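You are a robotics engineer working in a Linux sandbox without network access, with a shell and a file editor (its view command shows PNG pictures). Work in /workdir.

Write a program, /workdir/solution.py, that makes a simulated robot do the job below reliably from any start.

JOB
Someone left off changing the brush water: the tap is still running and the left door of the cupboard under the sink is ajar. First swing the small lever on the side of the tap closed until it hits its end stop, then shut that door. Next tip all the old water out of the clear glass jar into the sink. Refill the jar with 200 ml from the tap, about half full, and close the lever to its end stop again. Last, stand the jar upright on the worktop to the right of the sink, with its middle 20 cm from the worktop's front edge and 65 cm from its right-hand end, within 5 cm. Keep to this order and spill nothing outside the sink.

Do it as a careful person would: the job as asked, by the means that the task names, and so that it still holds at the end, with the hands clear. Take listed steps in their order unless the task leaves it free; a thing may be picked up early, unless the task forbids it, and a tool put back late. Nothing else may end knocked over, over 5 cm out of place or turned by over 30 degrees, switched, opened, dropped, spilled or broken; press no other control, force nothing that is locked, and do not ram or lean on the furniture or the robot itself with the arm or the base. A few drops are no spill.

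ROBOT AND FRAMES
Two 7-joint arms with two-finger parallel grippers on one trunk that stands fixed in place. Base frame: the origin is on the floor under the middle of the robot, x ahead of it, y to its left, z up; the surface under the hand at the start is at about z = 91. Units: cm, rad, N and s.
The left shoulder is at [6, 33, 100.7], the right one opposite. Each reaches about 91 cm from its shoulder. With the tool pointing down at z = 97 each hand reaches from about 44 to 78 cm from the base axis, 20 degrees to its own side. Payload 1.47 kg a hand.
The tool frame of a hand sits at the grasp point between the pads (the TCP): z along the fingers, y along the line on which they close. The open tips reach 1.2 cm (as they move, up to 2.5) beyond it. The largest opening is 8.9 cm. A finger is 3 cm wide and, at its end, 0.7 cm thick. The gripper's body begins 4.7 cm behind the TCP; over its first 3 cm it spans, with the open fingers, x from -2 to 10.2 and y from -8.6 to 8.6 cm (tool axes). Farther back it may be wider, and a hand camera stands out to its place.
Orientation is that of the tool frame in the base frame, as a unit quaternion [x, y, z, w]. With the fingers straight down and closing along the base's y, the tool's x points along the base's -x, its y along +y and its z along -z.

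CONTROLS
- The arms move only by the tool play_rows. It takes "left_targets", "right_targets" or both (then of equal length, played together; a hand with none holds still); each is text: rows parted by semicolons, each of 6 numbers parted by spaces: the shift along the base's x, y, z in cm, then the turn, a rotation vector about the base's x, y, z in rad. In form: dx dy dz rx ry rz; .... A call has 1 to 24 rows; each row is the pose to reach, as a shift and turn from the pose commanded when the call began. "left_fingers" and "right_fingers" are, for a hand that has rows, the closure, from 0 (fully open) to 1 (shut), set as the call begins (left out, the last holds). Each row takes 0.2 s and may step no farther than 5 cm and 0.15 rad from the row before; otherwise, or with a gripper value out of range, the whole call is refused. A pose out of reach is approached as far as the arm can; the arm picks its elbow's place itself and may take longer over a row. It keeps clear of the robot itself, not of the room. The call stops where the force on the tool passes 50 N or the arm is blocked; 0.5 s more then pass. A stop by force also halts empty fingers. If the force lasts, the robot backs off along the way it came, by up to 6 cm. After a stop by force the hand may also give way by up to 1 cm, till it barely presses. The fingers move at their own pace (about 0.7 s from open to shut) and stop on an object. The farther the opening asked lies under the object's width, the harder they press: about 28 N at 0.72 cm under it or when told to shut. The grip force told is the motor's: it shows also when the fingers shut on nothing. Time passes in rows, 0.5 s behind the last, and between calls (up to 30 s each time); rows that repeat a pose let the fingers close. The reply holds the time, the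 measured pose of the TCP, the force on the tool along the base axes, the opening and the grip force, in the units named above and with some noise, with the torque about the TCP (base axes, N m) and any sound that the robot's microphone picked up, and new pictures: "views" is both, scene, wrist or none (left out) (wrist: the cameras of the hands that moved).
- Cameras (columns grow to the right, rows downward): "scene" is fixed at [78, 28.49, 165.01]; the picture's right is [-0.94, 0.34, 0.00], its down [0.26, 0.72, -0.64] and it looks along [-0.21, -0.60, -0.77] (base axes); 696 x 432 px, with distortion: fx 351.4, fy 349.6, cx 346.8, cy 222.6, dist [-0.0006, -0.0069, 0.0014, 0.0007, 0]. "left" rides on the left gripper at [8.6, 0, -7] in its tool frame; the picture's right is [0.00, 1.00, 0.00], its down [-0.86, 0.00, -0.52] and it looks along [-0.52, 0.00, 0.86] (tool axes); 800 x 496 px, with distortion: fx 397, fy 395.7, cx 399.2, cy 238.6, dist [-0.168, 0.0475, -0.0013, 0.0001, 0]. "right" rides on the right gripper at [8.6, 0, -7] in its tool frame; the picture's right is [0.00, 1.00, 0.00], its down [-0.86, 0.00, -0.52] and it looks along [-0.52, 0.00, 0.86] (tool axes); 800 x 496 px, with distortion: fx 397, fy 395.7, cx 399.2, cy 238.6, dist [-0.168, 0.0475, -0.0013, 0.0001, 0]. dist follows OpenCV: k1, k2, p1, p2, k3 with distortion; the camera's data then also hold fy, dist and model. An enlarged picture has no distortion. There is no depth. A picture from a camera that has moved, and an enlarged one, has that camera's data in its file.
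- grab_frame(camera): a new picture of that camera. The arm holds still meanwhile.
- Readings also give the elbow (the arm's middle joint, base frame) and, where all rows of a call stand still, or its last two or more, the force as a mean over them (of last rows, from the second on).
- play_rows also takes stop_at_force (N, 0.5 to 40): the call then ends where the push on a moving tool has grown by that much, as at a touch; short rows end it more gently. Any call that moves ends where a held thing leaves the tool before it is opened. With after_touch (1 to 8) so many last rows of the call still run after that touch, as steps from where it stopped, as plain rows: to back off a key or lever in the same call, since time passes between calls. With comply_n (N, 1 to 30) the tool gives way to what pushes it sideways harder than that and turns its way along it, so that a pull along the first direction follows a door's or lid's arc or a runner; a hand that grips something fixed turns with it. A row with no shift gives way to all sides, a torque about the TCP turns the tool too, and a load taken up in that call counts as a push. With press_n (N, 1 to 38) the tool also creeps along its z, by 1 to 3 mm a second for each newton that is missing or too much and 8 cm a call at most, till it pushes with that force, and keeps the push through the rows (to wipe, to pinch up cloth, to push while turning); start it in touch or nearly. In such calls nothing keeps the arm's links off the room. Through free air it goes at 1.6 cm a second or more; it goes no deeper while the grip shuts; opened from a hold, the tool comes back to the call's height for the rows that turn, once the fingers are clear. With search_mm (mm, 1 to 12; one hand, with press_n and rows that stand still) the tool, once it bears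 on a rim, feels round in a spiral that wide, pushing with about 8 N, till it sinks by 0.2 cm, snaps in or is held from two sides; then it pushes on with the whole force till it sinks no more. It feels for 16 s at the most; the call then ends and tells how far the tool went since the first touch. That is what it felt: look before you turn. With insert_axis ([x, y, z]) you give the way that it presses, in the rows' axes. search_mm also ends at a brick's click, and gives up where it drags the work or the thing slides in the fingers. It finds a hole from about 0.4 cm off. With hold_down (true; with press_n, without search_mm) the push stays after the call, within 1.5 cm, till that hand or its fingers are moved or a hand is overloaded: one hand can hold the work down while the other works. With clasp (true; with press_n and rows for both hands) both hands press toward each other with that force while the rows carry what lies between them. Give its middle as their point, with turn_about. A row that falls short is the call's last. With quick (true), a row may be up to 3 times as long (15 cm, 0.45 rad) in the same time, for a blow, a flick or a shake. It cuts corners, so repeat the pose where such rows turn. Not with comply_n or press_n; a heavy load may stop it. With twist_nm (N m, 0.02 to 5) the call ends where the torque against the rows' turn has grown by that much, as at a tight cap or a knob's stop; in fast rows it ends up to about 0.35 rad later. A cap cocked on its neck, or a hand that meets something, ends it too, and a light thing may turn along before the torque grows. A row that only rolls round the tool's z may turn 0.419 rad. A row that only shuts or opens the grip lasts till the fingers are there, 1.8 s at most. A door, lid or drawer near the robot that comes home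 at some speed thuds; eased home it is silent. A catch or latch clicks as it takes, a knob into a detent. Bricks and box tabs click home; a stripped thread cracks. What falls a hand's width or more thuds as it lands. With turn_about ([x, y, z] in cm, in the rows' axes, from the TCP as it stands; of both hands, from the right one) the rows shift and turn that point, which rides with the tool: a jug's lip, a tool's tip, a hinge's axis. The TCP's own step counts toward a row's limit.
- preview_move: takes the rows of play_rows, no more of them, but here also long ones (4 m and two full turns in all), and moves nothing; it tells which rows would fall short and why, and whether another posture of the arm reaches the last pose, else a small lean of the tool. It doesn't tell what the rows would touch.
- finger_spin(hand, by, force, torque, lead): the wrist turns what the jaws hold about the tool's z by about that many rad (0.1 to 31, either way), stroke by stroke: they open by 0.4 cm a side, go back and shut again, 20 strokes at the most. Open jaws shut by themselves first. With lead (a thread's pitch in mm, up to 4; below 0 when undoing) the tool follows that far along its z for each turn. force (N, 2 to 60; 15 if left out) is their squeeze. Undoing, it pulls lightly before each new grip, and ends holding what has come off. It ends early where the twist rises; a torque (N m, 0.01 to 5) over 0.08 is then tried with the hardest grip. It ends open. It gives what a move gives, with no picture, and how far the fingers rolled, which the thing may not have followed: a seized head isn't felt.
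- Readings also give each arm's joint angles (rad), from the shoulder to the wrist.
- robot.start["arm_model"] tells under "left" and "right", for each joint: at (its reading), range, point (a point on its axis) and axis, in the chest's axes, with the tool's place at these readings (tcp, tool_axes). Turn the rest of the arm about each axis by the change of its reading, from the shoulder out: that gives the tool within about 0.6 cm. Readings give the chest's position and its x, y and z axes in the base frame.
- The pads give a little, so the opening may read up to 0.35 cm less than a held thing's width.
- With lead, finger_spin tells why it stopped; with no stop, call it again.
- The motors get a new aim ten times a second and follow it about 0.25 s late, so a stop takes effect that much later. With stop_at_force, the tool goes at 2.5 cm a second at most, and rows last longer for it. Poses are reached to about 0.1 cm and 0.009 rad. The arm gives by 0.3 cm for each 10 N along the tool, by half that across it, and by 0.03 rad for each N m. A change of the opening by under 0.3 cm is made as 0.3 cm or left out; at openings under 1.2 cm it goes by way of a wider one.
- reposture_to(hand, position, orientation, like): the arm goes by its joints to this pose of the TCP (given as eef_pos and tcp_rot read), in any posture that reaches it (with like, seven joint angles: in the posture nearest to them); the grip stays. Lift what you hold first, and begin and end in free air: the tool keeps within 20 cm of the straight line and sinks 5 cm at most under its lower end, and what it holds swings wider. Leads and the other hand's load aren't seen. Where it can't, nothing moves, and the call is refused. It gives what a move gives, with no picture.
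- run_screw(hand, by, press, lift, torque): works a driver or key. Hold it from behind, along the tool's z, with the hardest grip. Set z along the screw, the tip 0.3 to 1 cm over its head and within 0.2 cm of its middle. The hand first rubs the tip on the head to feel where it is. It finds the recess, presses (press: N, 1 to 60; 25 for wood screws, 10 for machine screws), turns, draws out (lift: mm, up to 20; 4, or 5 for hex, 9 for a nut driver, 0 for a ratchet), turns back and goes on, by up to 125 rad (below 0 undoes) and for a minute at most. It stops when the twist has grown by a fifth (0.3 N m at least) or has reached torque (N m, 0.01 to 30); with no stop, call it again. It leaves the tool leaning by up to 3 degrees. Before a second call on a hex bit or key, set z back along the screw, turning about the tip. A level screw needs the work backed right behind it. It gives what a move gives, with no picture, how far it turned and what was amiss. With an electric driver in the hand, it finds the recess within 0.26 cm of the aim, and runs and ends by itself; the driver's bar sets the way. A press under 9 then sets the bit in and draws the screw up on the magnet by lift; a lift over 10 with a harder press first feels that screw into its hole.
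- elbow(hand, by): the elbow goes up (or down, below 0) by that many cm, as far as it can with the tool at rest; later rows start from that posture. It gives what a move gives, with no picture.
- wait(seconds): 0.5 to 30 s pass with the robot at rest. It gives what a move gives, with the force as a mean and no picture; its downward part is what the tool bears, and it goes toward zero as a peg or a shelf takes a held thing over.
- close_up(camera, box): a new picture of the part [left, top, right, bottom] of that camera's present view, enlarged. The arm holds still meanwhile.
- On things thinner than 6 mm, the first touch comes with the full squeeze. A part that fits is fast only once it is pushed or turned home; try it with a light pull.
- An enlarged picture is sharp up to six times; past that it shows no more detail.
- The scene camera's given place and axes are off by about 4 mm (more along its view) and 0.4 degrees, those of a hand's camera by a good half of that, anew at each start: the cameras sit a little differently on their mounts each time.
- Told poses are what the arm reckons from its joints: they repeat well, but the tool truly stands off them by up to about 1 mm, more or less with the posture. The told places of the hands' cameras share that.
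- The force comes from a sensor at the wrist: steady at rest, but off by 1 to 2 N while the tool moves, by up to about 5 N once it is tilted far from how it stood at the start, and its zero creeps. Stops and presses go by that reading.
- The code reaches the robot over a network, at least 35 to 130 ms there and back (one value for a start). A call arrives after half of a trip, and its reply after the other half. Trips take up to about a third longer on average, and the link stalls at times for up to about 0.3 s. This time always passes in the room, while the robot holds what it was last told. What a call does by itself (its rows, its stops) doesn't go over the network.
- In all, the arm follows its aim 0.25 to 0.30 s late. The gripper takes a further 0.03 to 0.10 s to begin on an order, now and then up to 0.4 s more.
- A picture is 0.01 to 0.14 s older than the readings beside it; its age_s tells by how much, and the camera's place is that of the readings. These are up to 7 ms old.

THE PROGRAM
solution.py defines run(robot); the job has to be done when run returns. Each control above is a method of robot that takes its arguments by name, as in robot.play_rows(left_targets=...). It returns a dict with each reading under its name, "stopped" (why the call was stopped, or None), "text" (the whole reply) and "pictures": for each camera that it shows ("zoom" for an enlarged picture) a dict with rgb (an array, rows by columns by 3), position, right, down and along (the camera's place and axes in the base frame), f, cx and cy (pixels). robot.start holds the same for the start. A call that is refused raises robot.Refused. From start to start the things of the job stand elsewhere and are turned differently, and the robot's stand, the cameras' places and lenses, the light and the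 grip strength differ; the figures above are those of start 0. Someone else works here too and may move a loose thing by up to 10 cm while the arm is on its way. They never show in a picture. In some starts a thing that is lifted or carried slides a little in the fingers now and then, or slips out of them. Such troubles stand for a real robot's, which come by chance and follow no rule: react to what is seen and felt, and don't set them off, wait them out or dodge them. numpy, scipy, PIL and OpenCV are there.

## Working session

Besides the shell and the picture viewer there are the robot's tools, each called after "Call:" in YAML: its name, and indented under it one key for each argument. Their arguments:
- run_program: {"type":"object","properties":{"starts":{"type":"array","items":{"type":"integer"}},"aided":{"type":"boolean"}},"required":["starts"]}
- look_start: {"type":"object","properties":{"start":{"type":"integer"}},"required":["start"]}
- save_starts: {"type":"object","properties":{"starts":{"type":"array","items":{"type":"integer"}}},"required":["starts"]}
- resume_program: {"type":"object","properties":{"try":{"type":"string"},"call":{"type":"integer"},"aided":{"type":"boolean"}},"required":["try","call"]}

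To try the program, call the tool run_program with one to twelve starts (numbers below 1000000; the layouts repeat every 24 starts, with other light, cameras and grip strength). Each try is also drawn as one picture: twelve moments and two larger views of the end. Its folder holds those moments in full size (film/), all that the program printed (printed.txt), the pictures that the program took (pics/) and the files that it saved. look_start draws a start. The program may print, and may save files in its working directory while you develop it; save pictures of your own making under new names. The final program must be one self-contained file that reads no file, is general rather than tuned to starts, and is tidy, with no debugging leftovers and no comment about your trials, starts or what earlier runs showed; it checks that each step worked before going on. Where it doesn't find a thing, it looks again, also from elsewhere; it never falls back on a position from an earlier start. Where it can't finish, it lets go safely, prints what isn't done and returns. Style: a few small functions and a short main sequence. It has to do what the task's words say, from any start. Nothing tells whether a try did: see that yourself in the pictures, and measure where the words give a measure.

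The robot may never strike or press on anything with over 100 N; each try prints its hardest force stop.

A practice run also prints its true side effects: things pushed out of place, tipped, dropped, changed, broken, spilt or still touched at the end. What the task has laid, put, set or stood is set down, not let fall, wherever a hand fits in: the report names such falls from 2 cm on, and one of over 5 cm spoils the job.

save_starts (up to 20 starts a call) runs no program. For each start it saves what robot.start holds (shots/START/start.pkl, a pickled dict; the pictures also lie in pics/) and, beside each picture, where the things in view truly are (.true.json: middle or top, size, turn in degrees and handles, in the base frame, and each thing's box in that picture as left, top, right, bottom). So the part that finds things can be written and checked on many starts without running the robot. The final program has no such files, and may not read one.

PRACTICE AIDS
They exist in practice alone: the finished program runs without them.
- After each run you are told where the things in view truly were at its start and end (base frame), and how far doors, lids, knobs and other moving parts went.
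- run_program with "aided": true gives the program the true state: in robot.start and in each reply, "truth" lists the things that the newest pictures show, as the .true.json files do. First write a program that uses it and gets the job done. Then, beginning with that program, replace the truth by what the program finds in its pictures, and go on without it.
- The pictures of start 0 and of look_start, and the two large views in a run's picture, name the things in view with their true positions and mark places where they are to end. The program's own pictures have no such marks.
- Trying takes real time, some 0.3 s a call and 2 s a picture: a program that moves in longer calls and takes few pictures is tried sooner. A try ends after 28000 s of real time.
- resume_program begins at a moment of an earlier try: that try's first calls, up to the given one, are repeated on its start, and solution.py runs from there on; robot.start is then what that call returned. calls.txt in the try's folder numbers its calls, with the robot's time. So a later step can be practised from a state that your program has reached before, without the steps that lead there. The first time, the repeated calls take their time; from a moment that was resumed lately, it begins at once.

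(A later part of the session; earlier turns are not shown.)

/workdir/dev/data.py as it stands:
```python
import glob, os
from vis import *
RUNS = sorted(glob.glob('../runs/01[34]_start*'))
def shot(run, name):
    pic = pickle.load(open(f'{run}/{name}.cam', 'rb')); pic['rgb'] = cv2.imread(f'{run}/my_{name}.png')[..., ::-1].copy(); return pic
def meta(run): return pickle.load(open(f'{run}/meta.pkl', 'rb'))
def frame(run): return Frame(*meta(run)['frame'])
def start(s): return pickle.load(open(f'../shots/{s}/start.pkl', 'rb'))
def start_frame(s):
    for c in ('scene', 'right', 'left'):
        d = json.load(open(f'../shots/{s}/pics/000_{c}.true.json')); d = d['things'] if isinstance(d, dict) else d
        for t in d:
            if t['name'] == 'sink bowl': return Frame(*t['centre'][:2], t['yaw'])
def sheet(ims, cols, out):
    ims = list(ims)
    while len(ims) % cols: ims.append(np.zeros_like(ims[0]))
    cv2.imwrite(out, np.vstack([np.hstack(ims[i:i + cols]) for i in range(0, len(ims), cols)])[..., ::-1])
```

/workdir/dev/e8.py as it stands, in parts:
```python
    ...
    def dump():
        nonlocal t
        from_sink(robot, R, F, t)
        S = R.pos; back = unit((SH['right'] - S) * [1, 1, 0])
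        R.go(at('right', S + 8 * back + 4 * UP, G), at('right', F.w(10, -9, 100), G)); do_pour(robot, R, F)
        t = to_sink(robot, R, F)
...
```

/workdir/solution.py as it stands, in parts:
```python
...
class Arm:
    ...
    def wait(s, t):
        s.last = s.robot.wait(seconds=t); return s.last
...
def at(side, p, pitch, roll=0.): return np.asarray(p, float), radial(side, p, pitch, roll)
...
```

```bash
cd /workdir
cat > dev/main.py <<'E'
"""Changes the brush water: tap off, cupboard door shut, jar emptied, refilled and stood on the worktop.

Lengths are in cm, angles in degrees. Places are given in the counter's frame, which is found in the
pictures: from the middle of the sink, x runs to the right, y to the wall, and z is the height.
"""
import itertools
from collections import namedtuple

import cv2
import numpy as np
from scipy.ndimage import map_coordinates
from scipy.spatial.transform import Rotation

X, Y, UP = np.eye(3)

# The job.
WANTED_ML, FROM_FRONT, FROM_END = 200, 20, 65

# The build of the sink unit and of the jar.
WORKTOP, SINK_FLOOR, FRONT_EDGE = 91.0, 74.0, -31.6
BOWL = np.array([23.1, 18.4])
UNDER_SPOUT = np.array([0, 4.3, SINK_FLOOR])
LEVER_PIVOT = np.array([5.85, 23.3, 96.2])
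DOOR_HINGE, DOOR_BOTTOM = np.array([-42.5, -27.6, 0]), 15.1
JAR_HEIGHT, JAR_BOTTOM, ML_PER_CM = 10.5, 1.2, 40

# The robot and its way of holding the jar.
SHOULDERS = {'left': np.array([6, 33, 100.7]), 'right': np.array([6, -33, 100.7])}
ELBOW_UP = {'left': [0.35, -0.2, 0, 2.3, 0, 0.5, 0], 'right': [0, -1, 0, 2.4, 0, 1, 0]}
JAR_PITCH, GRIP_HEIGHT, HOVER = 55, 8.2, 7.0
POURING_PLACE = np.array([5, -5, WORKTOP + 2])

Jar = namedtuple('Jar', 'foot ml')


class Trouble(Exception):
    """A step cannot be finished."""


class Slipped(Exception):
    """The jar is no longer well held."""


# ---------------------------------------------------------------- geometry

def unit(v):
    return v / np.linalg.norm(v, axis=-1, keepdims=True)


def heading(degrees):
    """The level unit vectors at these angles from x."""
    angle = np.radians(degrees)[..., None]
    return np.cos(angle) * X + np.sin(angle) * Y


def azimuth(v):
    return np.degrees(np.arctan2(v[1], v[0]))


def turned(pose, centre, axis, degrees):
    turn = Rotation.from_rotvec(axis * np.radians(degrees))
    return centre + turn.apply(pose[0] - centre), turn * pose[1]


def in_bowl(point):
    return np.all(np.abs(point[..., :2]) < BOWL, axis=-1)


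def outline(*edges):
    """Points along straight edges, each given as (from, to, bright side), and their normals."""
    return np.vstack([np.linspace(a, b, 30) for a, b, _ in edges]), np.repeat([e[2] for e in edges], 30, axis=0)


RING = heading(np.arange(0, 360, 12))
SINK_OUTLINE = outline(([-BOWL[0], -14, WORKTOP], [-BOWL[0], 14, WORKTOP], -X),
                       ([BOWL[0], -14, WORKTOP], [BOWL[0], 14, WORKTOP], X),
                       ([-19, -BOWL[1] - 0.15, WORKTOP], [19, -BOWL[1] - 0.15, WORKTOP], -Y),
                       ([-19, BOWL[1] - 0.15, WORKTOP], [19, BOWL[1] - 0.15, WORKTOP], Y),
                       ([-40, FRONT_EDGE, WORKTOP], [60, FRONT_EDGE, WORKTOP], Y))
FINGERTIPS = outline(([1.3, 4.85, 1.42], [1.3, 5.25, 1.42], UP), ([1, 4.44, 1.12], [-1, 4.44, 1.12], -Y),
                     ([1.3, -4.85, 1.42], [1.3, -5.25, 1.42], UP), ([1, -4.44, 1.12], [-1, -4.44, 1.12], Y))


class Counter:
    """Where the counter's frame lies in the robot's base frame."""

    def __init__(self):
        self.origin, self.turn = np.zeros(3), Rotation.identity()

    def correct(self, x, y, yaw=0.0):
        self.origin = self.origin + self.turn.apply([x, y, 0])
        self.turn = self.turn * Rotation.from_euler('z', yaw, degrees=True)

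    def from_base(self, point):
        return self.turn.inv().apply(point - self.origin)


# ---------------------------------------------------------------- seeing

class View:
    """A picture that is asked how places in the room look."""

    def __init__(self, picture, counter, mount_error=0.0):
        self.lens = picture
        self.eye = counter.from_base(picture['position']) + mount_error
        self.axes = counter.turn.inv().apply([picture['right'], picture['down'], picture['along']])
        colour = np.log(cv2.GaussianBlur(picture['rgb'].astype(np.float32), (0, 0), 0.8) + 10)
        self.layers = {'bright': colour.mean(axis=2), 'red': colour[..., 0] - colour[..., 2]}

    def sample(self, points, layer='bright'):
        """The layer's values at the points; NaN where they are out of the picture."""
        lens, (k1, k2, p1, p2, k3) = self.lens, self.lens.get('dist', np.zeros(5))
        x, y, depth = np.moveaxis((points - self.eye) @ self.axes.T, -1, 0)
        depth = np.where(depth > 0.6 * np.hypot(x, y) + 0.1, depth, np.nan)
        x, y = x / depth, y / depth
        r2 = x * x + y * y
        bulge = 1 + r2 * (k1 + r2 * (k2 + r2 * k3))
        column = lens['cx'] + lens['f'] * (x * bulge + 2 * p1 * x * y + p2 * (r2 + 2 * x * x))
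        row = lens['cy'] + lens.get('fy', lens['f']) * (y * bulge + 2 * p2 * x * y + p1 * (r2 + 2 * y * y))
        return map_coordinates(self.layers[layer], np.nan_to_num([row, column], nan=-9), order=1, cval=np.nan)

    def edge(self, points, across, layer='bright', gain=2):
        """From -1 to 1: how much the layer rises across the points."""
        rise = self.sample(points + across, layer) - self.sample(points - across, layer)
        return np.nan_to_num(np.tanh(gain * rise))

    def streak(self, start, end):
        """From 0 to 1: how much the picture shows a thin shiny rod or jet between the two points."""
        side = unit(np.cross(end - start, start - self.eye))[..., None, None, :]
        band = np.linspace(start, end, 24, axis=-2)[..., None, :] + side * np.linspace(-0.7, 0.7, 15)[:, None]
        return np.abs(self.edge(band, 0.1 * side, gain=3).mean(axis=-2)).mean(axis=-1)

    def rim(self, feet):
        """Up to 1: how much the picture shows the dark rim of the jar, standing at each of these places."""
        middle = feet[..., None, :] + JAR_HEIGHT * UP
        inside, glass, outside = (self.sample(middle + radius * RING) for radius in (3.0, 3.42, 3.84))
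        return np.nan_to_num(np.tanh(2 * (np.minimum(inside, outside) - glass))).mean(axis=-1)


def best(candidates, scores):
    return candidates[scores.argmax()], scores.max()


def grid(*ranges):
    return np.array(list(itertools.product(*ranges)), float)


def refine(score, guess, reach):
    """Searches from coarse to fine; score(candidates, spacing) rates each candidate."""
    offsets = grid(*[np.linspace(-r, r, 7) if r else [0] for r in reach])
    for zoom in 2.5 ** np.arange(5):
        guess, quality = best(guess + offsets / zoom, score(guess + offsets / zoom, reach[0] / 3 / zoom))
    return guess, quality


def search_sink(views):
    """The x, y and yaw at which the outline of the sink best fits the pictures, and how well."""
    places = grid(range(-60, 200), range(-160, 130), [WORKTOP]).reshape(260, 290, 3)
    slopes = [sum(view.edge(places, 1.2 * axis) for view in views) for axis in (X, Y)]
    fits = []
    for yaw in range(-180, 1, 2):
        points, normals = map(Rotation.from_euler('z', yaw, degrees=True).apply, SINK_OUTLINE)
        kernels = np.zeros((141, 141, 3), np.float32)
        np.add.at(kernels, tuple(np.round(points[:, :2].T + 70).astype(int)), normals / len(points))
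        scores = sum(cv2.filter2D(slope, -1, kernels[..., i].copy()) for i, slope in enumerate(slopes))
        place, quality = best(places.reshape(-1, 3), scores)
        fits.append(((place[0], place[1], yaw), quality))
    return max(fits, key=lambda fit: fit[1])


def fit_sink(view):
    """The small x, y and yaw by which the sink is seen off its supposed place, and the quality of the fit."""
    def score(candidates, spacing):
        right, inward = heading(candidates[:, 2:]), heading(candidates[:, 2:] + 90)
        points, normals = (p[:, :1] * right + p[:, 1:2] * inward + p[:, 2:] * UP for p in SINK_OUTLINE)
        return view.edge(points + (candidates * [1, 1, 0])[:, None], normals * max(spacing, 0.12)).mean(axis=1)
    return refine(score, 0, [2.5, 2.5, 3.5])


def fit_fingertips(view, hand):
    """By how much the hand's camera sits off its told place (tool axes), and the quality of the fit."""
    points, normals = hand.pos + hand.rot.apply(FINGERTIPS[0]), hand.rot.apply(FINGERTIPS[1])

    def score(errors, spacing):
        return view.edge(points - hand.rot.apply(errors)[:, None], normals * max(spacing / 2, 0.03), gain=1).mean(axis=1)
    return refine(score, 0, [0.6, 0.6, 0.6])


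def lever_rod(degrees):
    """The direction of the lever, which stands upright when shut and leans a little to the right."""
    angle = np.radians(degrees)[..., None]
    return np.cos(angle) * UP - np.sin(angle) * Y + 0.065 * X


def see_lever(views):
    angles = np.arange(0, 46.0)
    root, tip = (LEVER_PIVOT + length * lever_rod(angles) for length in (3, 10))
    angle, quality = best(angles, np.mean([view.streak(root, tip) for view in views], axis=0))
    return angle if quality > 0.2 else None


def see_stream(view):
    return view.streak(UNDER_SPOUT + 14 * UP, UNDER_SPOUT + 30 * UP) > 0.15


def see_door(view):
    """The angle of the door, by its lower edge against the floor."""
    candidates = grid(np.arange(-5, 45, 0.5), np.arange(-2, 0.5, 0.25))
    along, inward = heading(-candidates[:, :1]), heading(90 - candidates[:, :1])
    edge = DOOR_HINGE + DOOR_BOTTOM * UP + along * np.linspace(2, 41, 40)[:, None] + inward * candidates[:, 1:, None]
    (angle, _), quality = best(candidates, view.edge(edge, 0.4 * inward).mean(axis=1))
    return angle if quality > 0.35 else None


def see_worktop_end(view):
    ends = np.arange(40, 180, 0.25)
    edges = grid(ends, FRONT_EDGE + np.linspace(1.5, 16, 30), [WORKTOP]).reshape(len(ends), -1, 3)
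    end, quality = best(ends, view.edge(edges, -0.5 * X).mean(axis=1))
    return end if quality > 0.7 else None


def see_jar(view):
    """The foot of the jar, if it stands in view on the worktop or in the sink."""
    span = np.arange(-30, 30, 0.3)
    feet = grid(view.eye[0] + span, view.eye[1] + span, [WORKTOP])
    feet = feet[feet[:, 1] > FRONT_EDGE]
    feet[in_bowl(feet), 2] = SINK_FLOOR
    foot, quality = best(feet, view.rim(feet))
    return refine(lambda near, _: view.rim(near), foot, [0.3, 0.3, 0])[0] if quality > 0.3 else None


def see_water(view, foot):
    """The millilitres in the jar, by where the bluish water meets the wall that faces the camera."""
    wall = heading(azimuth(foot - view.eye) + np.linspace(-120, 120, 48))
    levels = np.arange(JAR_BOTTOM, 8.2, 0.02)
    scores = view.edge(foot + levels[:, None, None] * UP + 3.5 * wall, 0.12 * wall, 'red', gain=3).mean(axis=1)
    level, quality = best(levels, scores)
    return (level - JAR_BOTTOM) * ML_PER_CM if quality > 0.15 and level > JAR_BOTTOM + 0.7 else 0.0


# ---------------------------------------------------------------- moving

class Hand:
    """One arm with its camera; poses are pairs of a point and a rotation in the counter's frame."""

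    def __init__(self, robot, side, counter):
        self.robot, self.side, self.counter = robot, side, counter
        self.reply, self.mount_error = robot.start, np.zeros(3)

    @property
    def pos(self):
        return self.counter.from_base(np.array(self.reply[self.side + '_eef_pos']))

    @property
    def rot(self):
        return self.counter.turn.inv() * Rotation.from_quat(self.reply[self.side + '_tcp_rot'])

    @property
    def gap(self):
        return self.reply[self.side + '_finger_gap']

    def ahead(self, point):
        return unit((point - self.counter.from_base(SHOULDERS[self.side])) * [1, 1, 0])

    def pose(self, point, pitch=JAR_PITCH):
        """Faces away from the shoulder with the camera on top, which keeps the elbow high."""
        point = np.array(point, float)
        return point, Rotation.from_euler('ZYZ', [azimuth(self.ahead(point)), 90 + pitch, 180], degrees=True)

    def look(self):
        picture = self.robot.grab_frame(camera=self.side)['pictures'][self.side]
        return View(picture, self.counter, self.rot.apply(self.mount_error))

    def play(self, poses, fingers=None, **options):
        """Plays one row for each pose; returns why the arm stopped, if it did."""
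        to_base = self.counter.turn.apply
        rows = [(*to_base(point - self.pos), *to_base((rot * self.rot.inv()).as_rotvec())) for point, rot in poses]
        options[self.side + '_targets'] = '; '.join(' '.join(f'{value:.4f}' for value in row) for row in rows)
        if fingers is not None:
            options[self.side + '_fingers'] = fingers
        self.reply = self.robot.play_rows(**options)
        return self.reply['stopped']

    def go(self, *way, step=3.5, turn=0.12, **options):
        """Follows straight lines through the poses; returns why the arm stopped, if it did."""
        poses = [(self.pos, self.rot)]
        for point, rot in way:
            start, facing = poses[-1]
            shift, swing = point - start, (rot * facing.inv()).as_rotvec()
            count = int(max(np.linalg.norm(shift) / step, np.linalg.norm(swing) / turn)) + 1
            shares = np.arange(1, count + 1) / count
            poses += [(start + share * shift, Rotation.from_rotvec(share * swing) * facing) for share in shares]
        for first in range(1, len(poses), 24):
            if self.play(poses[first:first + 24], **options):
                break
        return self.reply['stopped']

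    def move(self, *way, **options):
        """Goes through free air, where any stop is a fault."""
        stopped = self.go(*way, **options)
        if stopped or np.linalg.norm(self.pos - way[-1][0]) > 1.5:
            raise Trouble(f'the {self.side} hand did not get through: {stopped or "out of reach"}')

    def unfold(self, pose):
        """Takes the pose in the elbow-up posture."""
        self.reply = self.robot.reposture_to(
            hand=self.side, position=(self.counter.origin + self.counter.turn.apply(pose[0])).tolist(),
            orientation=(self.counter.turn * pose[1]).as_quat().tolist(), like=ELBOW_UP[self.side])
        self.move(pose)

    def grip(self, closure, **options):
        self.play([(self.pos, self.rot)] * 5, fingers=closure, **options)


def travel(hand, pose):
    """Moves the empty hand, passing in front of the spout on the way into and out of the sink."""
    gate = [hand.pose([8, -8, 106]), hand.pose([7, -6, 95])]
    starts_low, ends_low = hand.pos[2] < 96, pose[0][2] < 96
    hand.move(*([] if starts_low == ends_low else gate if ends_low else gate[::-1]), pose, fingers=0)


def look_for(see, hand, poses, name):
    """Looks from one pose after the other until see(view) finds the thing."""
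    for pose in poses:
        hand.move(pose)
        found = see(hand.look())
        if found is not None:
            return found
    raise Trouble(f'{name} was not found')


# ---------------------------------------------------------------- the counter

def find_counter(hand):
    """Finds the sink in all cameras, then measures its place from close by."""
    pictures = hand.robot.start['pictures']
    for shift in ([0, 0, 8], [8, 8, 0], [0, -16, 0], None):
        fit, quality = search_sink([View(picture, hand.counter) for picture in pictures.values()])
        if quality > 1.1:
            break
        if shift is None:
            raise Trouble('the sink was not found')
        hand.move((hand.pos + shift, hand.rot))
        pictures = {name: hand.robot.grab_frame(camera=name)['pictures'][name] for name in pictures}
    hand.counter.correct(*fit)
    hand.unfold(hand.pose([35, -22, 122]))

    def measure(view):
        error, clear = fit_fingertips(view, hand)
        view.eye += hand.rot.apply(error)
        offset, quality = fit_sink(view)
        return (error, offset) if clear > 0.3 and quality > 0.4 else None
    lookouts = [hand.pose([x, y, 124], 46) for x, y in ((15, -13), (19, -11), (12, -17))]
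    hand.mount_error, offset = look_for(measure, hand, lookouts, 'the outline of the sink')
    hand.counter.correct(*offset)


def find_goal(hand):
    lookouts = [hand.pose([x, -26, 124], 30) for x in (70, 60, 80)]
    end = look_for(see_worktop_end, hand, lookouts, 'the end of the worktop')
    return np.array([end - FROM_END, FRONT_EDGE + FROM_FRONT, WORKTOP])


# ---------------------------------------------------------------- the tap

def lever_pose(hand, angle, back=0.0):
    """The fingertips on both sides of the lever near its end, or that far short of it."""
    point, rot = hand.pose(LEVER_PIVOT + 8.6 * lever_rod(angle), 28)
    along = rot.apply(UP)
    across = unit(np.cross(along, lever_rod(angle)))
    return point - (1.3 + back) * along, Rotation.from_matrix(np.c_[np.cross(across, along), across, along])


def way_to_lever(hand):
    """From above the sink to just in front of the lever, to the right of the stream."""
    point = lever_pose(hand, 0)[0]
    return [hand.pose([15, -13, 124], 46), hand.pose(point - 22 * hand.ahead(point) + 6 * UP, 30),
            hand.pose(point - 15 * hand.ahead(point) + 0.5 * UP, 18)]


def grip_lever(hand, angle):
    """Closes the fingers on the lever, letting it centre the hand; tells whether they hold it."""
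    point, rot = lever_pose(hand, angle)
    hand.move(lever_pose(hand, angle, back=5), fingers=0.6)
    if hand.go((point, rot), step=1.5, stop_at_force=6):
        return False
    hand.grip(1, comply_n=2)
    if not 0.7 < hand.gap < 1.8:
        return False
    across = rot.apply(Y)
    hand.counter.correct(*across[:2] * ((hand.pos - point) @ across))
    return True


def leave_lever(hand):
    """Lets go and backs away; tells whether the water is seen to have stopped."""
    hand.grip(0.6)
    hand.move((hand.pos - 5 * hand.rot.apply(UP), hand.rot), *way_to_lever(hand)[::-1])
    return not see_stream(hand.look())


def close_tap(hand):
    for x in (19, 22, 17):
        hand.move(hand.pose([x, 10, 120], 35))
        from_above = hand.look()
        hand.move(hand.pose([19, 0, 112], 30), *way_to_lever(hand)[1:], fingers=0.6)
        angle = see_lever([from_above, hand.look()])
        if angle is None:
            hand.move(*way_to_lever(hand)[1::-1])
            continue
        at_stop = False
        if grip_lever(hand, angle):
            hand.go(*[lever_pose(hand, a) for a in np.arange(angle, min(angle - 1, 5), -3)])
            at_stop = hand.play([lever_pose(hand, min(angle, 6) - 0.7 * i) for i in range(24)], stop_at_force=10)
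        if leave_lever(hand) and at_stop:
            return
    raise Trouble('the lever could not be brought to its end stop')


def run_tap(hand, ml):
    """Opens the lever for as long as that much water takes, and swings it back to its end stop."""
    angle = np.clip(4 + ml / 5, 10, 22)
    seconds = ml / (2.35 * (angle - 4))
    travel(hand, hand.pose([10, -8, 106]))
    hand.move(*way_to_lever(hand)[1:], fingers=0.6)
    at_stop = False
    if grip_lever(hand, 0):
        shut = hand.pos, hand.rot

        def swing(angles, **options):
            return hand.play([turned(shut, LEVER_PIVOT, X, a) for a in angles], **options)
        if not swing([*np.linspace(0, angle, 5)[1:], *[angle] * int(np.clip(round((seconds - 1) / 0.2), 0, 20))]):
            swing(np.linspace(angle, 1.5, 5)[1:])
            at_stop = swing(np.arange(1, -7, -0.7), stop_at_force=10)
    if not (leave_lever(hand) and at_stop):
        close_tap(hand)


# ---------------------------------------------------------------- the door

def door_pose(hand, angle):
    """The shut fingertips at the door's face, well clear of its handle."""
    tip, rot = hand.pose(DOOR_HINGE + 68 * UP + 28 * heading(-angle) - heading(90 - angle), 25)
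    return tip - 2.5 * rot.apply(UP), rot


def shut_door(hand):
    lookouts = [hand.pose([x, y, 100], 50) for x, y in ((-22, -55), (-26, -58), (-18, -58))]
    hand.unfold(lookouts[0])
    angle = look_for(see_door, hand, lookouts, 'the cupboard door')
    for _ in range(3):
        hand.move(door_pose(hand, angle + 15), door_pose(hand, angle + 6), fingers=1)
        hand.go(*[door_pose(hand, a) for a in np.linspace(angle, -4, 6)], step=1, stop_at_force=6)
        hand.move(door_pose(hand, 30))
        angle = look_for(see_door, hand, lookouts, 'the cupboard door')
        if abs(angle) < 3:
            return
    raise Trouble('the cupboard door does not stay shut')


# ---------------------------------------------------------------- the jar

def find_jar(hand):
    """Ends with the open hand over the jar, once it is seen to stand where the hand expected it."""
    lookouts = [[38, -18, 122], [48, -10, 122], [8, -8, 106], [30, 0, 122], [60, -20, 122], [10, -14, 122]]
    for lookout in [None] + lookouts:
        if lookout:
            travel(hand, hand.pose(lookout))
        for _ in range(5):
            view = hand.look()
            foot = see_jar(view)
            if foot is None:
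                break
            hover = hand.pose(foot + (GRIP_HEIGHT + HOVER) * UP)
            if np.linalg.norm(hover[0] - hand.pos) < 0.8:
                return Jar(foot, see_water(view, foot))
            travel(hand, hover)
    raise Trouble('the jar was not found standing')


def foot_in_hand(hand):
    """Where the foot of the jar between the fingers is, seen from the tool; Slipped if there is none."""
    offsets = grid(np.arange(-1.5, 1.5, 0.06), np.arange(-GRIP_HEIGHT - 5, -GRIP_HEIGHT + 1, 0.06))
    offsets = offsets @ [hand.ahead(hand.pos), UP]
    offset, quality = best(offsets, hand.look().rim(hand.pos + offsets))
    if hand.gap < 6 or quality < 0.2:
        raise Slipped
    return offset + 0.4 * UP


def pick_up(hand, foot):
    if hand.go(hand.pose(foot + GRIP_HEIGHT * UP), step=1, stop_at_force=4):
        raise Slipped
    if np.linalg.norm(hand.pos + foot_in_hand(hand) - foot) > 0.8:
        raise Slipped
    hand.grip(1)


def carry(hand, foot, **options):
    """Brings the foot of the held jar to a place; gives up there if it has slid far in the fingers."""
    for _ in range(4):
        point, rot = hand.pose(foot - foot_in_hand(hand)[2] * UP)
        rise = max(point[2] - hand.pos[2], 0) if 'stop_at_force' in options else 0
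        if rise > 0.3:
            hand.go((hand.pos + rise * UP, hand.rot), step=1)
        if not hand.go((point, rot), step=2, **options):
            break
    if np.linalg.norm(foot_in_hand(hand) + GRIP_HEIGHT * UP) > 1.5:
        raise Slipped


def tip_out(hand):
    """Turns the jar sideways past the level, since forward it would swivel between the pads."""
    upright = hand.pos, hand.rot

    def tipped(angle):
        point, rot = turned(upright, upright[0], -hand.ahead(upright[0]), angle)
        return point + np.interp(angle, [70, 115], [0, 5]) * UP, rot
    stopped = hand.go(tipped(35)) or hand.go(tipped(70), tipped(115), turn=0.06)
    if not stopped:
        hand.reply = hand.robot.wait(seconds=3)
        hand.go(tipped(70))
    hand.go(upright)
    if stopped:
        raise Slipped


def let_go(hand):
    """Lowers the jar, if it is held, until it stands; then opens the fingers and lifts them off."""
    if 6 < hand.gap < 8.3:
        ground = SINK_FLOOR if in_bowl(hand.pos) else WORKTOP
        lowest = hand.pos * [1, 1, 0] + (ground + GRIP_HEIGHT - 1.5) * UP
        hand.go((lowest, hand.rot), step=0.4, stop_at_force=4)
    hand.grip(0)
    ground = SINK_FLOOR if in_bowl(hand.pos) else WORKTOP
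    hand.move((hand.pos + max(ground + GRIP_HEIGHT + HOVER - hand.pos[2], 0) * UP, hand.rot))


def move_jar(hand, foot, place, tip=False):
    """Stands the jar at the place, tipping it out on the way if asked; tells whether it got there."""
    try:
        pick_up(hand, foot)
        carry(hand, foot + 2 * UP)
        if not in_bowl(foot):
            carry(hand, POURING_PLACE if in_bowl(place) else place + 2 * UP, stop_at_force=4)
        elif tip or not in_bowl(place):
            carry(hand, POURING_PLACE * [1, 1, 0] + (SINK_FLOOR + 3) * UP)
            carry(hand, POURING_PLACE)
        if tip:
            tip_out(hand)
        if in_bowl(place):
            carry(hand, POURING_PLACE * [1, 1, 0] + (SINK_FLOOR + 3) * UP)
        carry(hand, place + 2 * UP, **({} if in_bowl(place) else {'stop_at_force': 4}))
        return True
    except Slipped:
        print('The jar is not where the fingers should have it; taking it anew.')
        return False
    finally:
        let_go(hand)


def empty_jar(hand):
    jar = find_jar(hand)
    for _ in range(6):
        tipped = move_jar(hand, jar.foot, UNDER_SPOUT, tip=True)
        jar = find_jar(hand)
        if tipped and jar.ml == 0:
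            return
    raise Trouble('the jar could not be emptied')


def fill_jar(hand):
    for _ in range(8):
        jar = find_jar(hand)
        if abs(jar.ml - WANTED_ML) < 15:
            return
        if jar.ml > WANTED_ML:
            empty_jar(hand)
        elif np.linalg.norm(jar.foot - UNDER_SPOUT) > 1.2:
            move_jar(hand, jar.foot, UNDER_SPOUT)
        else:
            run_tap(hand, WANTED_ML - jar.ml)
    raise Trouble('the jar could not be filled to the mark')


def stand_jar(hand, goal):
    for _ in range(8):
        jar = find_jar(hand)
        if abs(jar.ml - WANTED_ML) > 25:
            fill_jar(hand)
        elif np.linalg.norm(jar.foot - goal) > 1.5:
            move_jar(hand, jar.foot, goal)
        else:
            print(f'The jar holds {jar.ml:.0f} ml and stands {np.linalg.norm(jar.foot - goal):.1f} cm from its place.')
            travel(hand, hand.pose(goal + 30 * UP))
            return
    raise Trouble('the jar could not be stood at its place')


def run(robot):
    counter = Counter()
    right, left = Hand(robot, 'right', counter), Hand(robot, 'left', counter)
    to_do = ['close the tap', 'shut the door', 'empty the jar', 'refill the jar', 'stand the jar on the worktop']
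    try:
        find_counter(right)
        close_tap(right)
        to_do.pop(0)
        shut_door(left)
        to_do.pop(0)
        goal = find_goal(right)
        empty_jar(right)
        to_do.pop(0)
        fill_jar(right)
        to_do.pop(0)
        stand_jar(right, goal)
    except (Trouble, robot.Refused) as trouble:
        print(f'Stopped: {trouble}. Not done: {", ".join(to_do)}.')
E
cat > dev/debug.py <<'E'


# ---- diagnostics (development only)
np.set_printoptions(precision=2, suppress=True, linewidth=160)
import pickle
_state = {'n': 0}
def _fmt(v):
    if isinstance(v, tuple): return '(' + ' '.join(_fmt(x) for x in v) + ')'
    if isinstance(v, (float, np.floating)): return '%.2f' % v
    return str(v)
_best = best
def best(c, s):
    r = _best(c, s); _state['q'] = r[1]; return r
def _trace(name):
    f = globals()[name]
    def g(*a, **k):
        try: r = f(*a, **k)
        except Exception as e:
            _log(name, 'raised', type(e).__name__, 'q %.2f' % _state.get('q', 0)); raise
        _log(name, _fmt(r), 'q %.2f' % _state.get('q', 0)); return r
    globals()[name] = g
def _log(*a):
    with open('log.txt', 'a') as f: print('%.0f #%d' % (_state.get('t', 0), _state['n']), *a, file=f)
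for _n in 'search_sink fit_sink fit_fingertips see_lever see_door see_worktop_end see_jar see_water foot_in_hand grip_lever leave_lever move_jar'.split(): _trace(_n)
_stream = see_stream
def see_stream(v):
    _log('stream %.2f' % v.streak(UNDER_SPOUT + 14 * UP, UNDER_SPOUT + 30 * UP)); return _stream(v)
_play = Hand.play
def _play2(self, poses, fingers=None, **o):
    r = _play(self, poses, fingers, **o); _state['t'] = self.reply['time']
    if r or 'comply_n' in o or (self.gap < 2 and self.side == 'right'):
        _log('play', len(poses), o, 'at', self.pos, 'F', self.counter.turn.inv().apply(self.reply[self.side + '_force']).round(1), 'gap', self.gap, (r or '')[:70])
    return r
Hand.play = _play2
_look = Hand.look
def _look2(self):
    v = _look(self); _state['n'] += 1
    cv2.imwrite('v%02d.jpg' % _state['n'], v.lens['rgb'][..., ::-1], [1, 95])
    pickle.dump(dict(lens={k: x for k, x in v.lens.items() if k != 'rgb'}, eye=v.eye.copy(), axes=v.axes, pos=self.pos, quat=self.rot.as_quat(), origin=self.counter.origin, turn=self.counter.turn.as_quat()), open('v%02d.cam' % _state['n'], 'wb'))
    return v
Hand.look = _look2
_correct = Counter.correct
def _correct2(self, *a):
    _correct(self, *a); _log('counter', self.origin, '%.2f' % self.turn.as_euler('zyx', degrees=True)[0])
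Counter.correct = _correct2
E
cd dev && cat > t15.py <<'E'
from data import *
import main as m, time
def C(F):
    c=m.Counter(); c.correct(*F.o[:2],F.yaw); return c
q={}
_b=m.best
def b(c,s): r=_b(c,s); q['q']=r[1]; q['all']=(c,s); return r
m.best=b
for r in RUNS:
    F=frame(r); M=meta(r); c=C(F)
    class Hd: pass
    h=Hd(); h.pos=c.from_base(M['sink']['pos']); h.rot=c.turn.inv()*Rot.from_quat(M['sink']['quat'])
    e,qq=m.fit_fingertips(m.View(shot(r,'sink'),c),h)
    V=lambda n: m.View(shot(r,n),c,0 if n[:4]=='door' else (c.turn.inv()*Rot.from_quat(M[n]['quat'])).apply(e))
    out=[r[-7:],'%.2f'%qq,*m.fit_sink(V('sink'))]
    for ns in (('top40','lever40'),('lever0',)):
        if ns[0] in M: out+=[m.see_lever([V(n) for n in ns]),'%.2f'%q['q']]
    out+=[m.see_stream(V('sink')),m.see_door(V('door20')),'%.2f'%q['q'],m.see_door(V('door0')),'%.2f'%q['q'],m.see_worktop_end(V('end'))]
    for n in ('hover0','hover_empty','hover_full','hover_end'):
        t=time.time(); f=m.see_jar(V(n)); t=time.time()-t; out.append('|%.0f %.2f'%(m.see_water(V(n),f),q['q']) if f is not None else None)
    print(*[('%.2f'%o if isinstance(o,float) else o) for o in out],'%.1f'%t)
for s in (3,9,13,22):
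    t=time.time(); print(m.search_sink([m.View(p,m.Counter()) for p in start(s)['pictures'].values()]),time.time()-t)
E
python3 t15.py
```

```text
start16 0.57 [ 0.12 -0.07  0.13] 0.4967622 1.00 0.31 True 20.00 0.88 0.00 0.93 105.25 |202 0.44 |0 0.10 |194 0.38 |200 0.39 0.4
_start2 0.60 [ 0.23 -0.09  0.03] 0.50555605 0.00 0.34 True 20.50 0.85 0.00 0.91 105.00 |200 0.49 |0 0.14 |214 0.45 |213 0.46 0.4
_start1 0.56 [ 0.41 -0.09  0.26] 0.49940857 40.00 0.33 0.00 0.39 True 20.00 0.84 0.00 0.89 105.25 |204 0.49 |0 0.17 |170 0.37 |175 0.43 0.4
start13 0.53 [-0.15  0.11  0.26] 0.5808785 41.00 0.40 0.00 0.31 True 20.00 0.89 -0.50 0.93 105.25 |197 0.44 |0 0.10 |211 0.37 |212 0.44 0.4
start20 0.52 [0.1  0.   0.03] 0.55767006 40.00 0.38 0.00 0.32 True 19.50 0.85 0.00 0.91 105.00 |201 0.41 |0 0.10 |217 0.35 |205 0.38 0.5
_start3 0.50 [-0.03 -0.05  0.37] 0.6031969 40.00 0.37 0.00 0.37 True 19.00 0.79 -1.50 0.75 105.00 |202 0.45 |0 0.17 |231 0.42 None 0.5
_start7 0.48 [ 0.15  0.19 -0.07] 0.56642264 40.00 0.34 0.00 0.32 True 19.50 0.85 0.00 0.90 105.50 |197 0.44 |0 0.14 |212 0.43 |214 0.41 0.4
_start9 0.53 [ 0.08 -0.05  0.06] 0.5836631 40.00 0.38 0.00 0.34 True 19.00 0.83 -1.00 0.88 105.25 |200 0.42 |0 0.08 |194 0.30 None 0.4
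((np.float64(73.0), np.float64(-38.0), -134), np.float32(1.699482)) 1.017505168914795
((np.float64(73.0), np.float64(-38.0), -134), np.float32(1.7417328)) 0.9623160362243652
((np.float64(73.0), np.float64(-39.0), -136), np.float32(1.5411394)) 0.9856829643249512
((np.float64(74.0), np.float64(-39.0), -136), np.float32(1.667513)) 1.0395572185516357
```

```bash
cd /workdir && sed -i 's/clear > 0.3 and quality > 0.4/clear > 0.3 and quality > 0.35/' dev/main.py && cat dev/main.py dev/debug.py > solution.py
```

```text
(no output)
```

Call:
run_program:
  starts: [3,1]

```text
start 3: the program ran to its end; ended at 176 s after 93 calls; force stops 0; side effects: none; picture: runs/017_start3/film.png
truly, at the start (base frame, cm): tap lever middle [85.1, -58.2, 97.7], turned to 40.0 degrees (shut 0.0, open 40.0); left sink cupboard door middle [65.3, 1.5, 44.3], turned to 20.0 degrees (shut 0.0, open 94.0); rinse jar middle [34.2, -45.5, 96.2], turned -2.0 degrees; sink bowl middle [73.7, -38.4, 75.2], turned -135.0 degrees; right worktop top [25.7, -85.5, 91.0], turned -135.0 degrees; mug middle [15.6, -72.1, 95.7], turned -135.0 degrees
truly, at the end (base frame, cm): tap lever middle [86.0, -59.1, 98.2], turned to -0.0 degrees (shut 0.0, open 40.0); left sink cupboard door middle [69.8, -4.4, 44.3], turned to -0.0 degrees (shut 0.0, open 94.0); rinse jar middle [37.4, -58.6, 96.2], turned -13.0 degrees; sink bowl middle [73.7, -38.4, 75.2], turned -135.0 degrees; right worktop top [25.7, -85.5, 91.0], turned -135.0 degrees; kitchen roll middle [57.3, -81.3, 102.5], turned 135.0 degrees; mug middle [15.6, -72.1, 95.7], turned -135.0 degrees
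truly, parts that move: tap lever turns from 0 (shut) to 40 (open) degrees: 40 at the start, 0 to 40 on the way, -0 at the end; left sink cupboard door turns from 0 (shut) to 94 (open) degrees: 20 at the start, -0 to 20 on the way, -0 at the end; tap spout turns from 0 (shut) to 60 (open) degrees: 0 at the start, 0 to 0 on the way, -0 at the end; right sink cupboard door turns from 0 (shut) to 94 (open) degrees: 0 at the start, 0 to 0 on the way, 0 at the end; kettle lid turns from 0 (shut) to 82 (open) degrees: -0 at the start, -0 to -0 on the way, -0 at the end; kettle switch turns from 0 (shut) to 14 (open) degrees: 0 at the start, 0 to 0 on the way, 0 at the end; top drawer slides from 0 (shut) to 475 (open) mm: 0 at the start, 0 to 0 on the way, 0 at the end
The jar holds 197 ml and stands 0.1 cm from its place.

start 1: the program ran to its end; ended at 201 s after 105 calls; force stops 0; side effects: none; picture: runs/017_start1/film.png
truly, at the start (base frame, cm): tap lever middle [92.2, -51.1, 97.7], turned to 40.0 degrees (shut 0.0, open 40.0); left sink cupboard door middle [72.4, 8.5, 44.3], turned to 20.0 degrees (shut 0.0, open 94.0); rinse jar middle [34.6, -54.0, 96.2], turned -53.0 degrees; sink bowl middle [80.8, -31.3, 75.2], turned -135.0 degrees; right worktop top [32.8, -78.4, 91.0], turned -135.0 degrees; mug middle [22.6, -65.1, 95.7], turned -135.0 degrees; kitchen roll middle [64.4, -74.3, 102.5], turned 135.0 degrees
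truly, at the end (base frame, cm): tap lever middle [93.1, -52.0, 98.2], turned to -0.0 degrees (shut 0.0, open 40.0); left sink cupboard door middle [76.9, 2.7, 44.3], turned to -0.0 degrees (shut 0.0, open 94.0); rinse jar middle [44.2, -51.4, 96.2], turned -42.0 degrees; sink bowl middle [80.8, -31.3, 75.2], turned -135.0 degrees; right worktop top [32.8, -78.4, 91.0], turned -135.0 degrees; kitchen roll middle [64.4, -74.3, 102.5], turned 135.0 degrees; mug middle [22.6, -65.1, 95.7], turned -135.0 degrees
truly, parts that move: tap lever turns from 0 (shut) to 40 (open) degrees: 40 at the start, -0 to 40 on the way, -0 at the end; left sink cupboard door turns from 0 (shut) to 94 (open) degrees: 20 at the start, -0 to 20 on the way, -0 at the end; tap spout turns from 0 (shut) to 60 (open) degrees: 0 at the start, 0 to 0 on the way, -0 at the end; right sink cupboard door turns from 0 (shut) to 94 (open) degrees: 0 at the start, 0 to 0 on the way, 0 at the end; kettle lid turns from 0 (shut) to 82 (open) degrees: -0 at the start, -0 to -0 on the way, -0 at the end; kettle switch turns from 0 (shut) to 14 (open) degrees: 0 at the start, 0 to 0 on the way, 0 at the end; top drawer slides from 0 (shut) to 475 (open) mm: 0 at the start, 0 to 0 on the way, 0 at the end; second drawer slides from 0 (shut) to 475 (open) mm: 0 at the start, 0 to 0 on the way, 0 at the end
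The jar holds 207 ml and stands 0.2 cm from its place.
```

```bash
cd /workdir; cut -c1-170 runs/017_start1/log.txt; echo; grep -E "play|counter|water|stream" runs/017_start3/log.txt | cut -c1-150
```

```text
0 #0 search_sink ((81.00 -31.00 -136) 2.48) q 0.34
0 #0 counter [ 81. -31.   0.] -136.00
8 #1 fit_fingertips ([0.08 0.15 0.23] 0.60) q 0.60
8 #1 fit_sink ([0.75 0.   1.24] 0.49) q 0.49
8 #1 counter [ 80.46 -31.52   0.  ] -134.76
14 #3 see_lever 40.00 q 0.38
21 #3 play 5 {'comply_n': 2} at [  7.1   16.88 103.24] F [0.8 0.5 0.8] gap 1.15 
21 #3 counter [ 80.46 -31.51   0.  ] -134.76
21 #3 grip_lever True q 0.38
24 #3 play 12 {} at [  7.09  21.16 105.11] F [ 4.2 -4.2 -3.1] gap 1.15 
26 #3 play 24 {'stop_at_force': 10} at [  7.02  22.07 105.18] F [ 1.6 -1.1 -0.7] gap 1.15 stopped in row 9 (right hand): the force on the tool changed by as muc
32 #4 stream 0.03
32 #4 leave_lever True q 0.38
37 #5 see_door 20.50 q 0.84
46 #5 play 18 {'stop_at_force': 6} at [-13.92 -30.33  69.14] F [-1.  -0.8  0.2] gap 0.0 stopped in row 17 (left hand): the force on the tool changed by as muc
51 #6 see_door 0.00 q 0.90
55 #7 see_worktop_end 104.75 q 1.00
55 #8 see_jar [ 48.58 -16.79  91.  ] q 0.44
58 #9 see_jar [ 48.28 -16.46  91.  ] q 0.99
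58 #9 see_water 204.00 q 0.49
62 #10 foot_in_hand [-0.    0.   -8.24] q 0.52
64 #11 foot_in_hand [ 0.01 -0.06 -8.3 ] q 0.59
65 #12 foot_in_hand [ 0.01 -0.06 -8.3 ] q 0.61
65 #13 foot_in_hand [-0.   0.  -8.3] q 0.57
84 #14 foot_in_hand [ 0.13 -0.13 -8.36] q 0.56
100 #15 foot_in_hand [ 0.17 -0.17 -8.42] q 0.48
103 #16 foot_in_hand [ 0.13 -0.12 -8.54] q 0.39
103 #17 foot_in_hand [ 0.13 -0.12 -8.48] q 0.41
105 #18 foot_in_hand [ 0.12 -0.13 -8.42] q 0.49
107 #18 play 10 {'stop_at_force': 4} at [-0.07  4.3  82.25] F [0.4 0.1 0.9] gap 7.49 stopped in row 9 (right hand): the force on the tool changed by as muc
110 #18 move_jar True q 0.49
110 #19 see_jar [ 0.01  4.26 74.  ] q 0.97
110 #19 see_water 0.00 q 0.17
110 #20 see_jar [ 0.01  4.26 74.  ] q 0.97
110 #20 see_water 0.00 q 0.22
122 #20 play 5 {'comply_n': 2} at [  6.91  22.26 105.39] F [-0.2 -2.6  1.2] gap 1.15 
122 #20 counter [ 80.49 -31.39   0.  ] -134.76
122 #20 grip_lever True q 0.22
127 #20 play 23 {} at [  7.    19.05 104.37] F [-1.8  1.6  1.4] gap 1.15 
128 #20 play 4 {} at [  7.03  21.95 105.43] F [-0.5 -1.8  2.6] gap 1.15 
130 #20 play 12 {'stop_at_force': 10} at [  7.02  22.38 105.53] F [-1.6 -0.1  2.9] gap 1.15 stopped in row 7 (right hand): the force on the tool changed by as muc
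136 #21 stream 0.03
136 #21 leave_lever True q 0.22
136 #22 see_jar [ 0.44  4.   74.  ] q 0.73
140 #23 see_jar [ 0.18  4.34 74.  ] q 0.97
140 #23 see_water 179.20 q 0.43
151 #23 play 5 {'comply_n': 2} at [  7.02  22.33 105.39] F [1.4 0.3 1.1] gap 1.15 
151 #23 counter [ 80.49 -31.38   0.  ] -134.76
151 #23 grip_lever True q 0.43
153 #23 play 6 {} at [  7.02  20.84 105.05] F [1.  2.4 1.6] gap 1.15 
154 #23 play 4 {} at [  7.    21.94 105.37] F [ 3.  -1.6  1.4] gap 1.15 
156 #23 play 12 {'stop_at_force': 10} at [  7.02  22.37 105.44] F [ 0.8 -0.1  0.7] gap 1.15 stopped in row 6 (right hand): the force on the tool changed by as muc
162 #24 stream 0.03
162 #24 leave_lever True q 0.43
162 #25 see_jar [ 0.42  4.   74.  ] q 0.74
166 #26 see_jar [ 0.18  4.3  74.  ] q 0.97
166 #26 see_water 204.80 q 0.43
166 #27 see_jar [ 0.14  4.29 74.  ] q 0.98
166 #27 see_water 205.60 q 0.43
171 #28 foot_in_hand [ 0.04 -0.04 -8.3 ] q 0.60
172 #29 foot_in_hand [ 0.04 -0.04 -8.48] q 0.57
174 #30 foot_in_hand [ 0.08 -0.09 -8.3 ] q 0.56
174 #31 foot_in_hand [ 0.04 -0.04 -8.42] q 0.53
176 #32 foot_in_hand [ 0.04 -0.04 -8.42] q 0.47
176 #33 foot_in_hand [ 0.04 -0.04 -8.36] q 0.53
178 #34 foot_in_hand [ 0.09 -0.08 -8.24] q 0.50
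178 #35 foot_in_hand [ 0.04 -0.04 -8.24] q 0.48
193 #36 foot_in_hand [-0.    0.   -8.24] q 0.60
196 #36 play 9 {'stop_at_force': 4} at [ 39.71 -11.55  99.2 ] F [ 0.9 -0.5 -1.5] gap 7.53 stopped in row 8 (right hand): the force on the tool changed by as muc
199 #36 move_jar True q 0.60
199 #37 see_jar [ 39.69 -11.43  91.  ] q 0.99
199 #37 see_water 207.20 q 0.45

0 #0 counter [ 73. -38.   0.] -134.00
7 #1 counter [ 73.63 -38.36   0.  ] -134.68
20 #3 play 5 {'comply_n': 2} at [  7.04  16.85 103.38] F [ 2.5 -0.7  1.7] gap 1.15 
20 #3 counter [ 73.63 -38.55   0.  ] -134.68
23 #3 play 12 {} at [  7.06  20.82 105.24] F [ 6.6 -6.   1.1] gap 1.15 
26 #3 play 24 {'stop_at_force': 10} at [  7.08  21.88 105.28] F [1.3 0.3 0.5] gap 1.15 stopped in row 9 (right hand): the force on the tool changed by
31 #4 stream 0.03
46 #5 play 18 {'stop_at_force': 6} at [-14.19 -30.5   69.04] F [-0.1 -2.1  0.8] gap 0.0 stopped in row 17 (left hand): the force on the tool changed b
60 #10 see_water 199.20 q 0.47
105 #19 play 11 {'stop_at_force': 4} at [-0.09  4.39 83.51] F [-0.2  0.1 -0.7] gap 7.33 stopped in row 7 (right hand): the force on the tool changed b
108 #20 see_water 0.00 q 0.14
108 #21 see_water 0.00 q 0.16
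120 #21 play 5 {'comply_n': 2} at [  6.86  22.32 105.35] F [-1.8 -0.8  0.3] gap 1.12 
120 #21 counter [ 73.64 -38.52   0.  ] -134.68
125 #21 play 23 {} at [  6.9   18.98 104.37] F [-3.6 -0.8  0.8] gap 1.12 
127 #21 play 4 {} at [  6.92  22.03 105.35] F [-3.  -0.8  1.1] gap 1.12 
129 #21 play 12 {'stop_at_force': 10} at [  6.88  22.38 105.42] F [-1.8 -1.3  1.3] gap 1.12 stopped in row 7 (right hand): the force on the tool chang
134 #22 stream 0.03
139 #24 see_water 191.20 q 0.40
139 #25 see_water 191.20 q 0.40
171 #34 play 9 {'stop_at_force': 4} at [ 39.8  -11.62  99.23] F [-0.1 -0.1 -2.9] gap 7.33 stopped in row 7 (right hand): the force on the tool changed
173 #35 see_water 196.80 q 0.44
```

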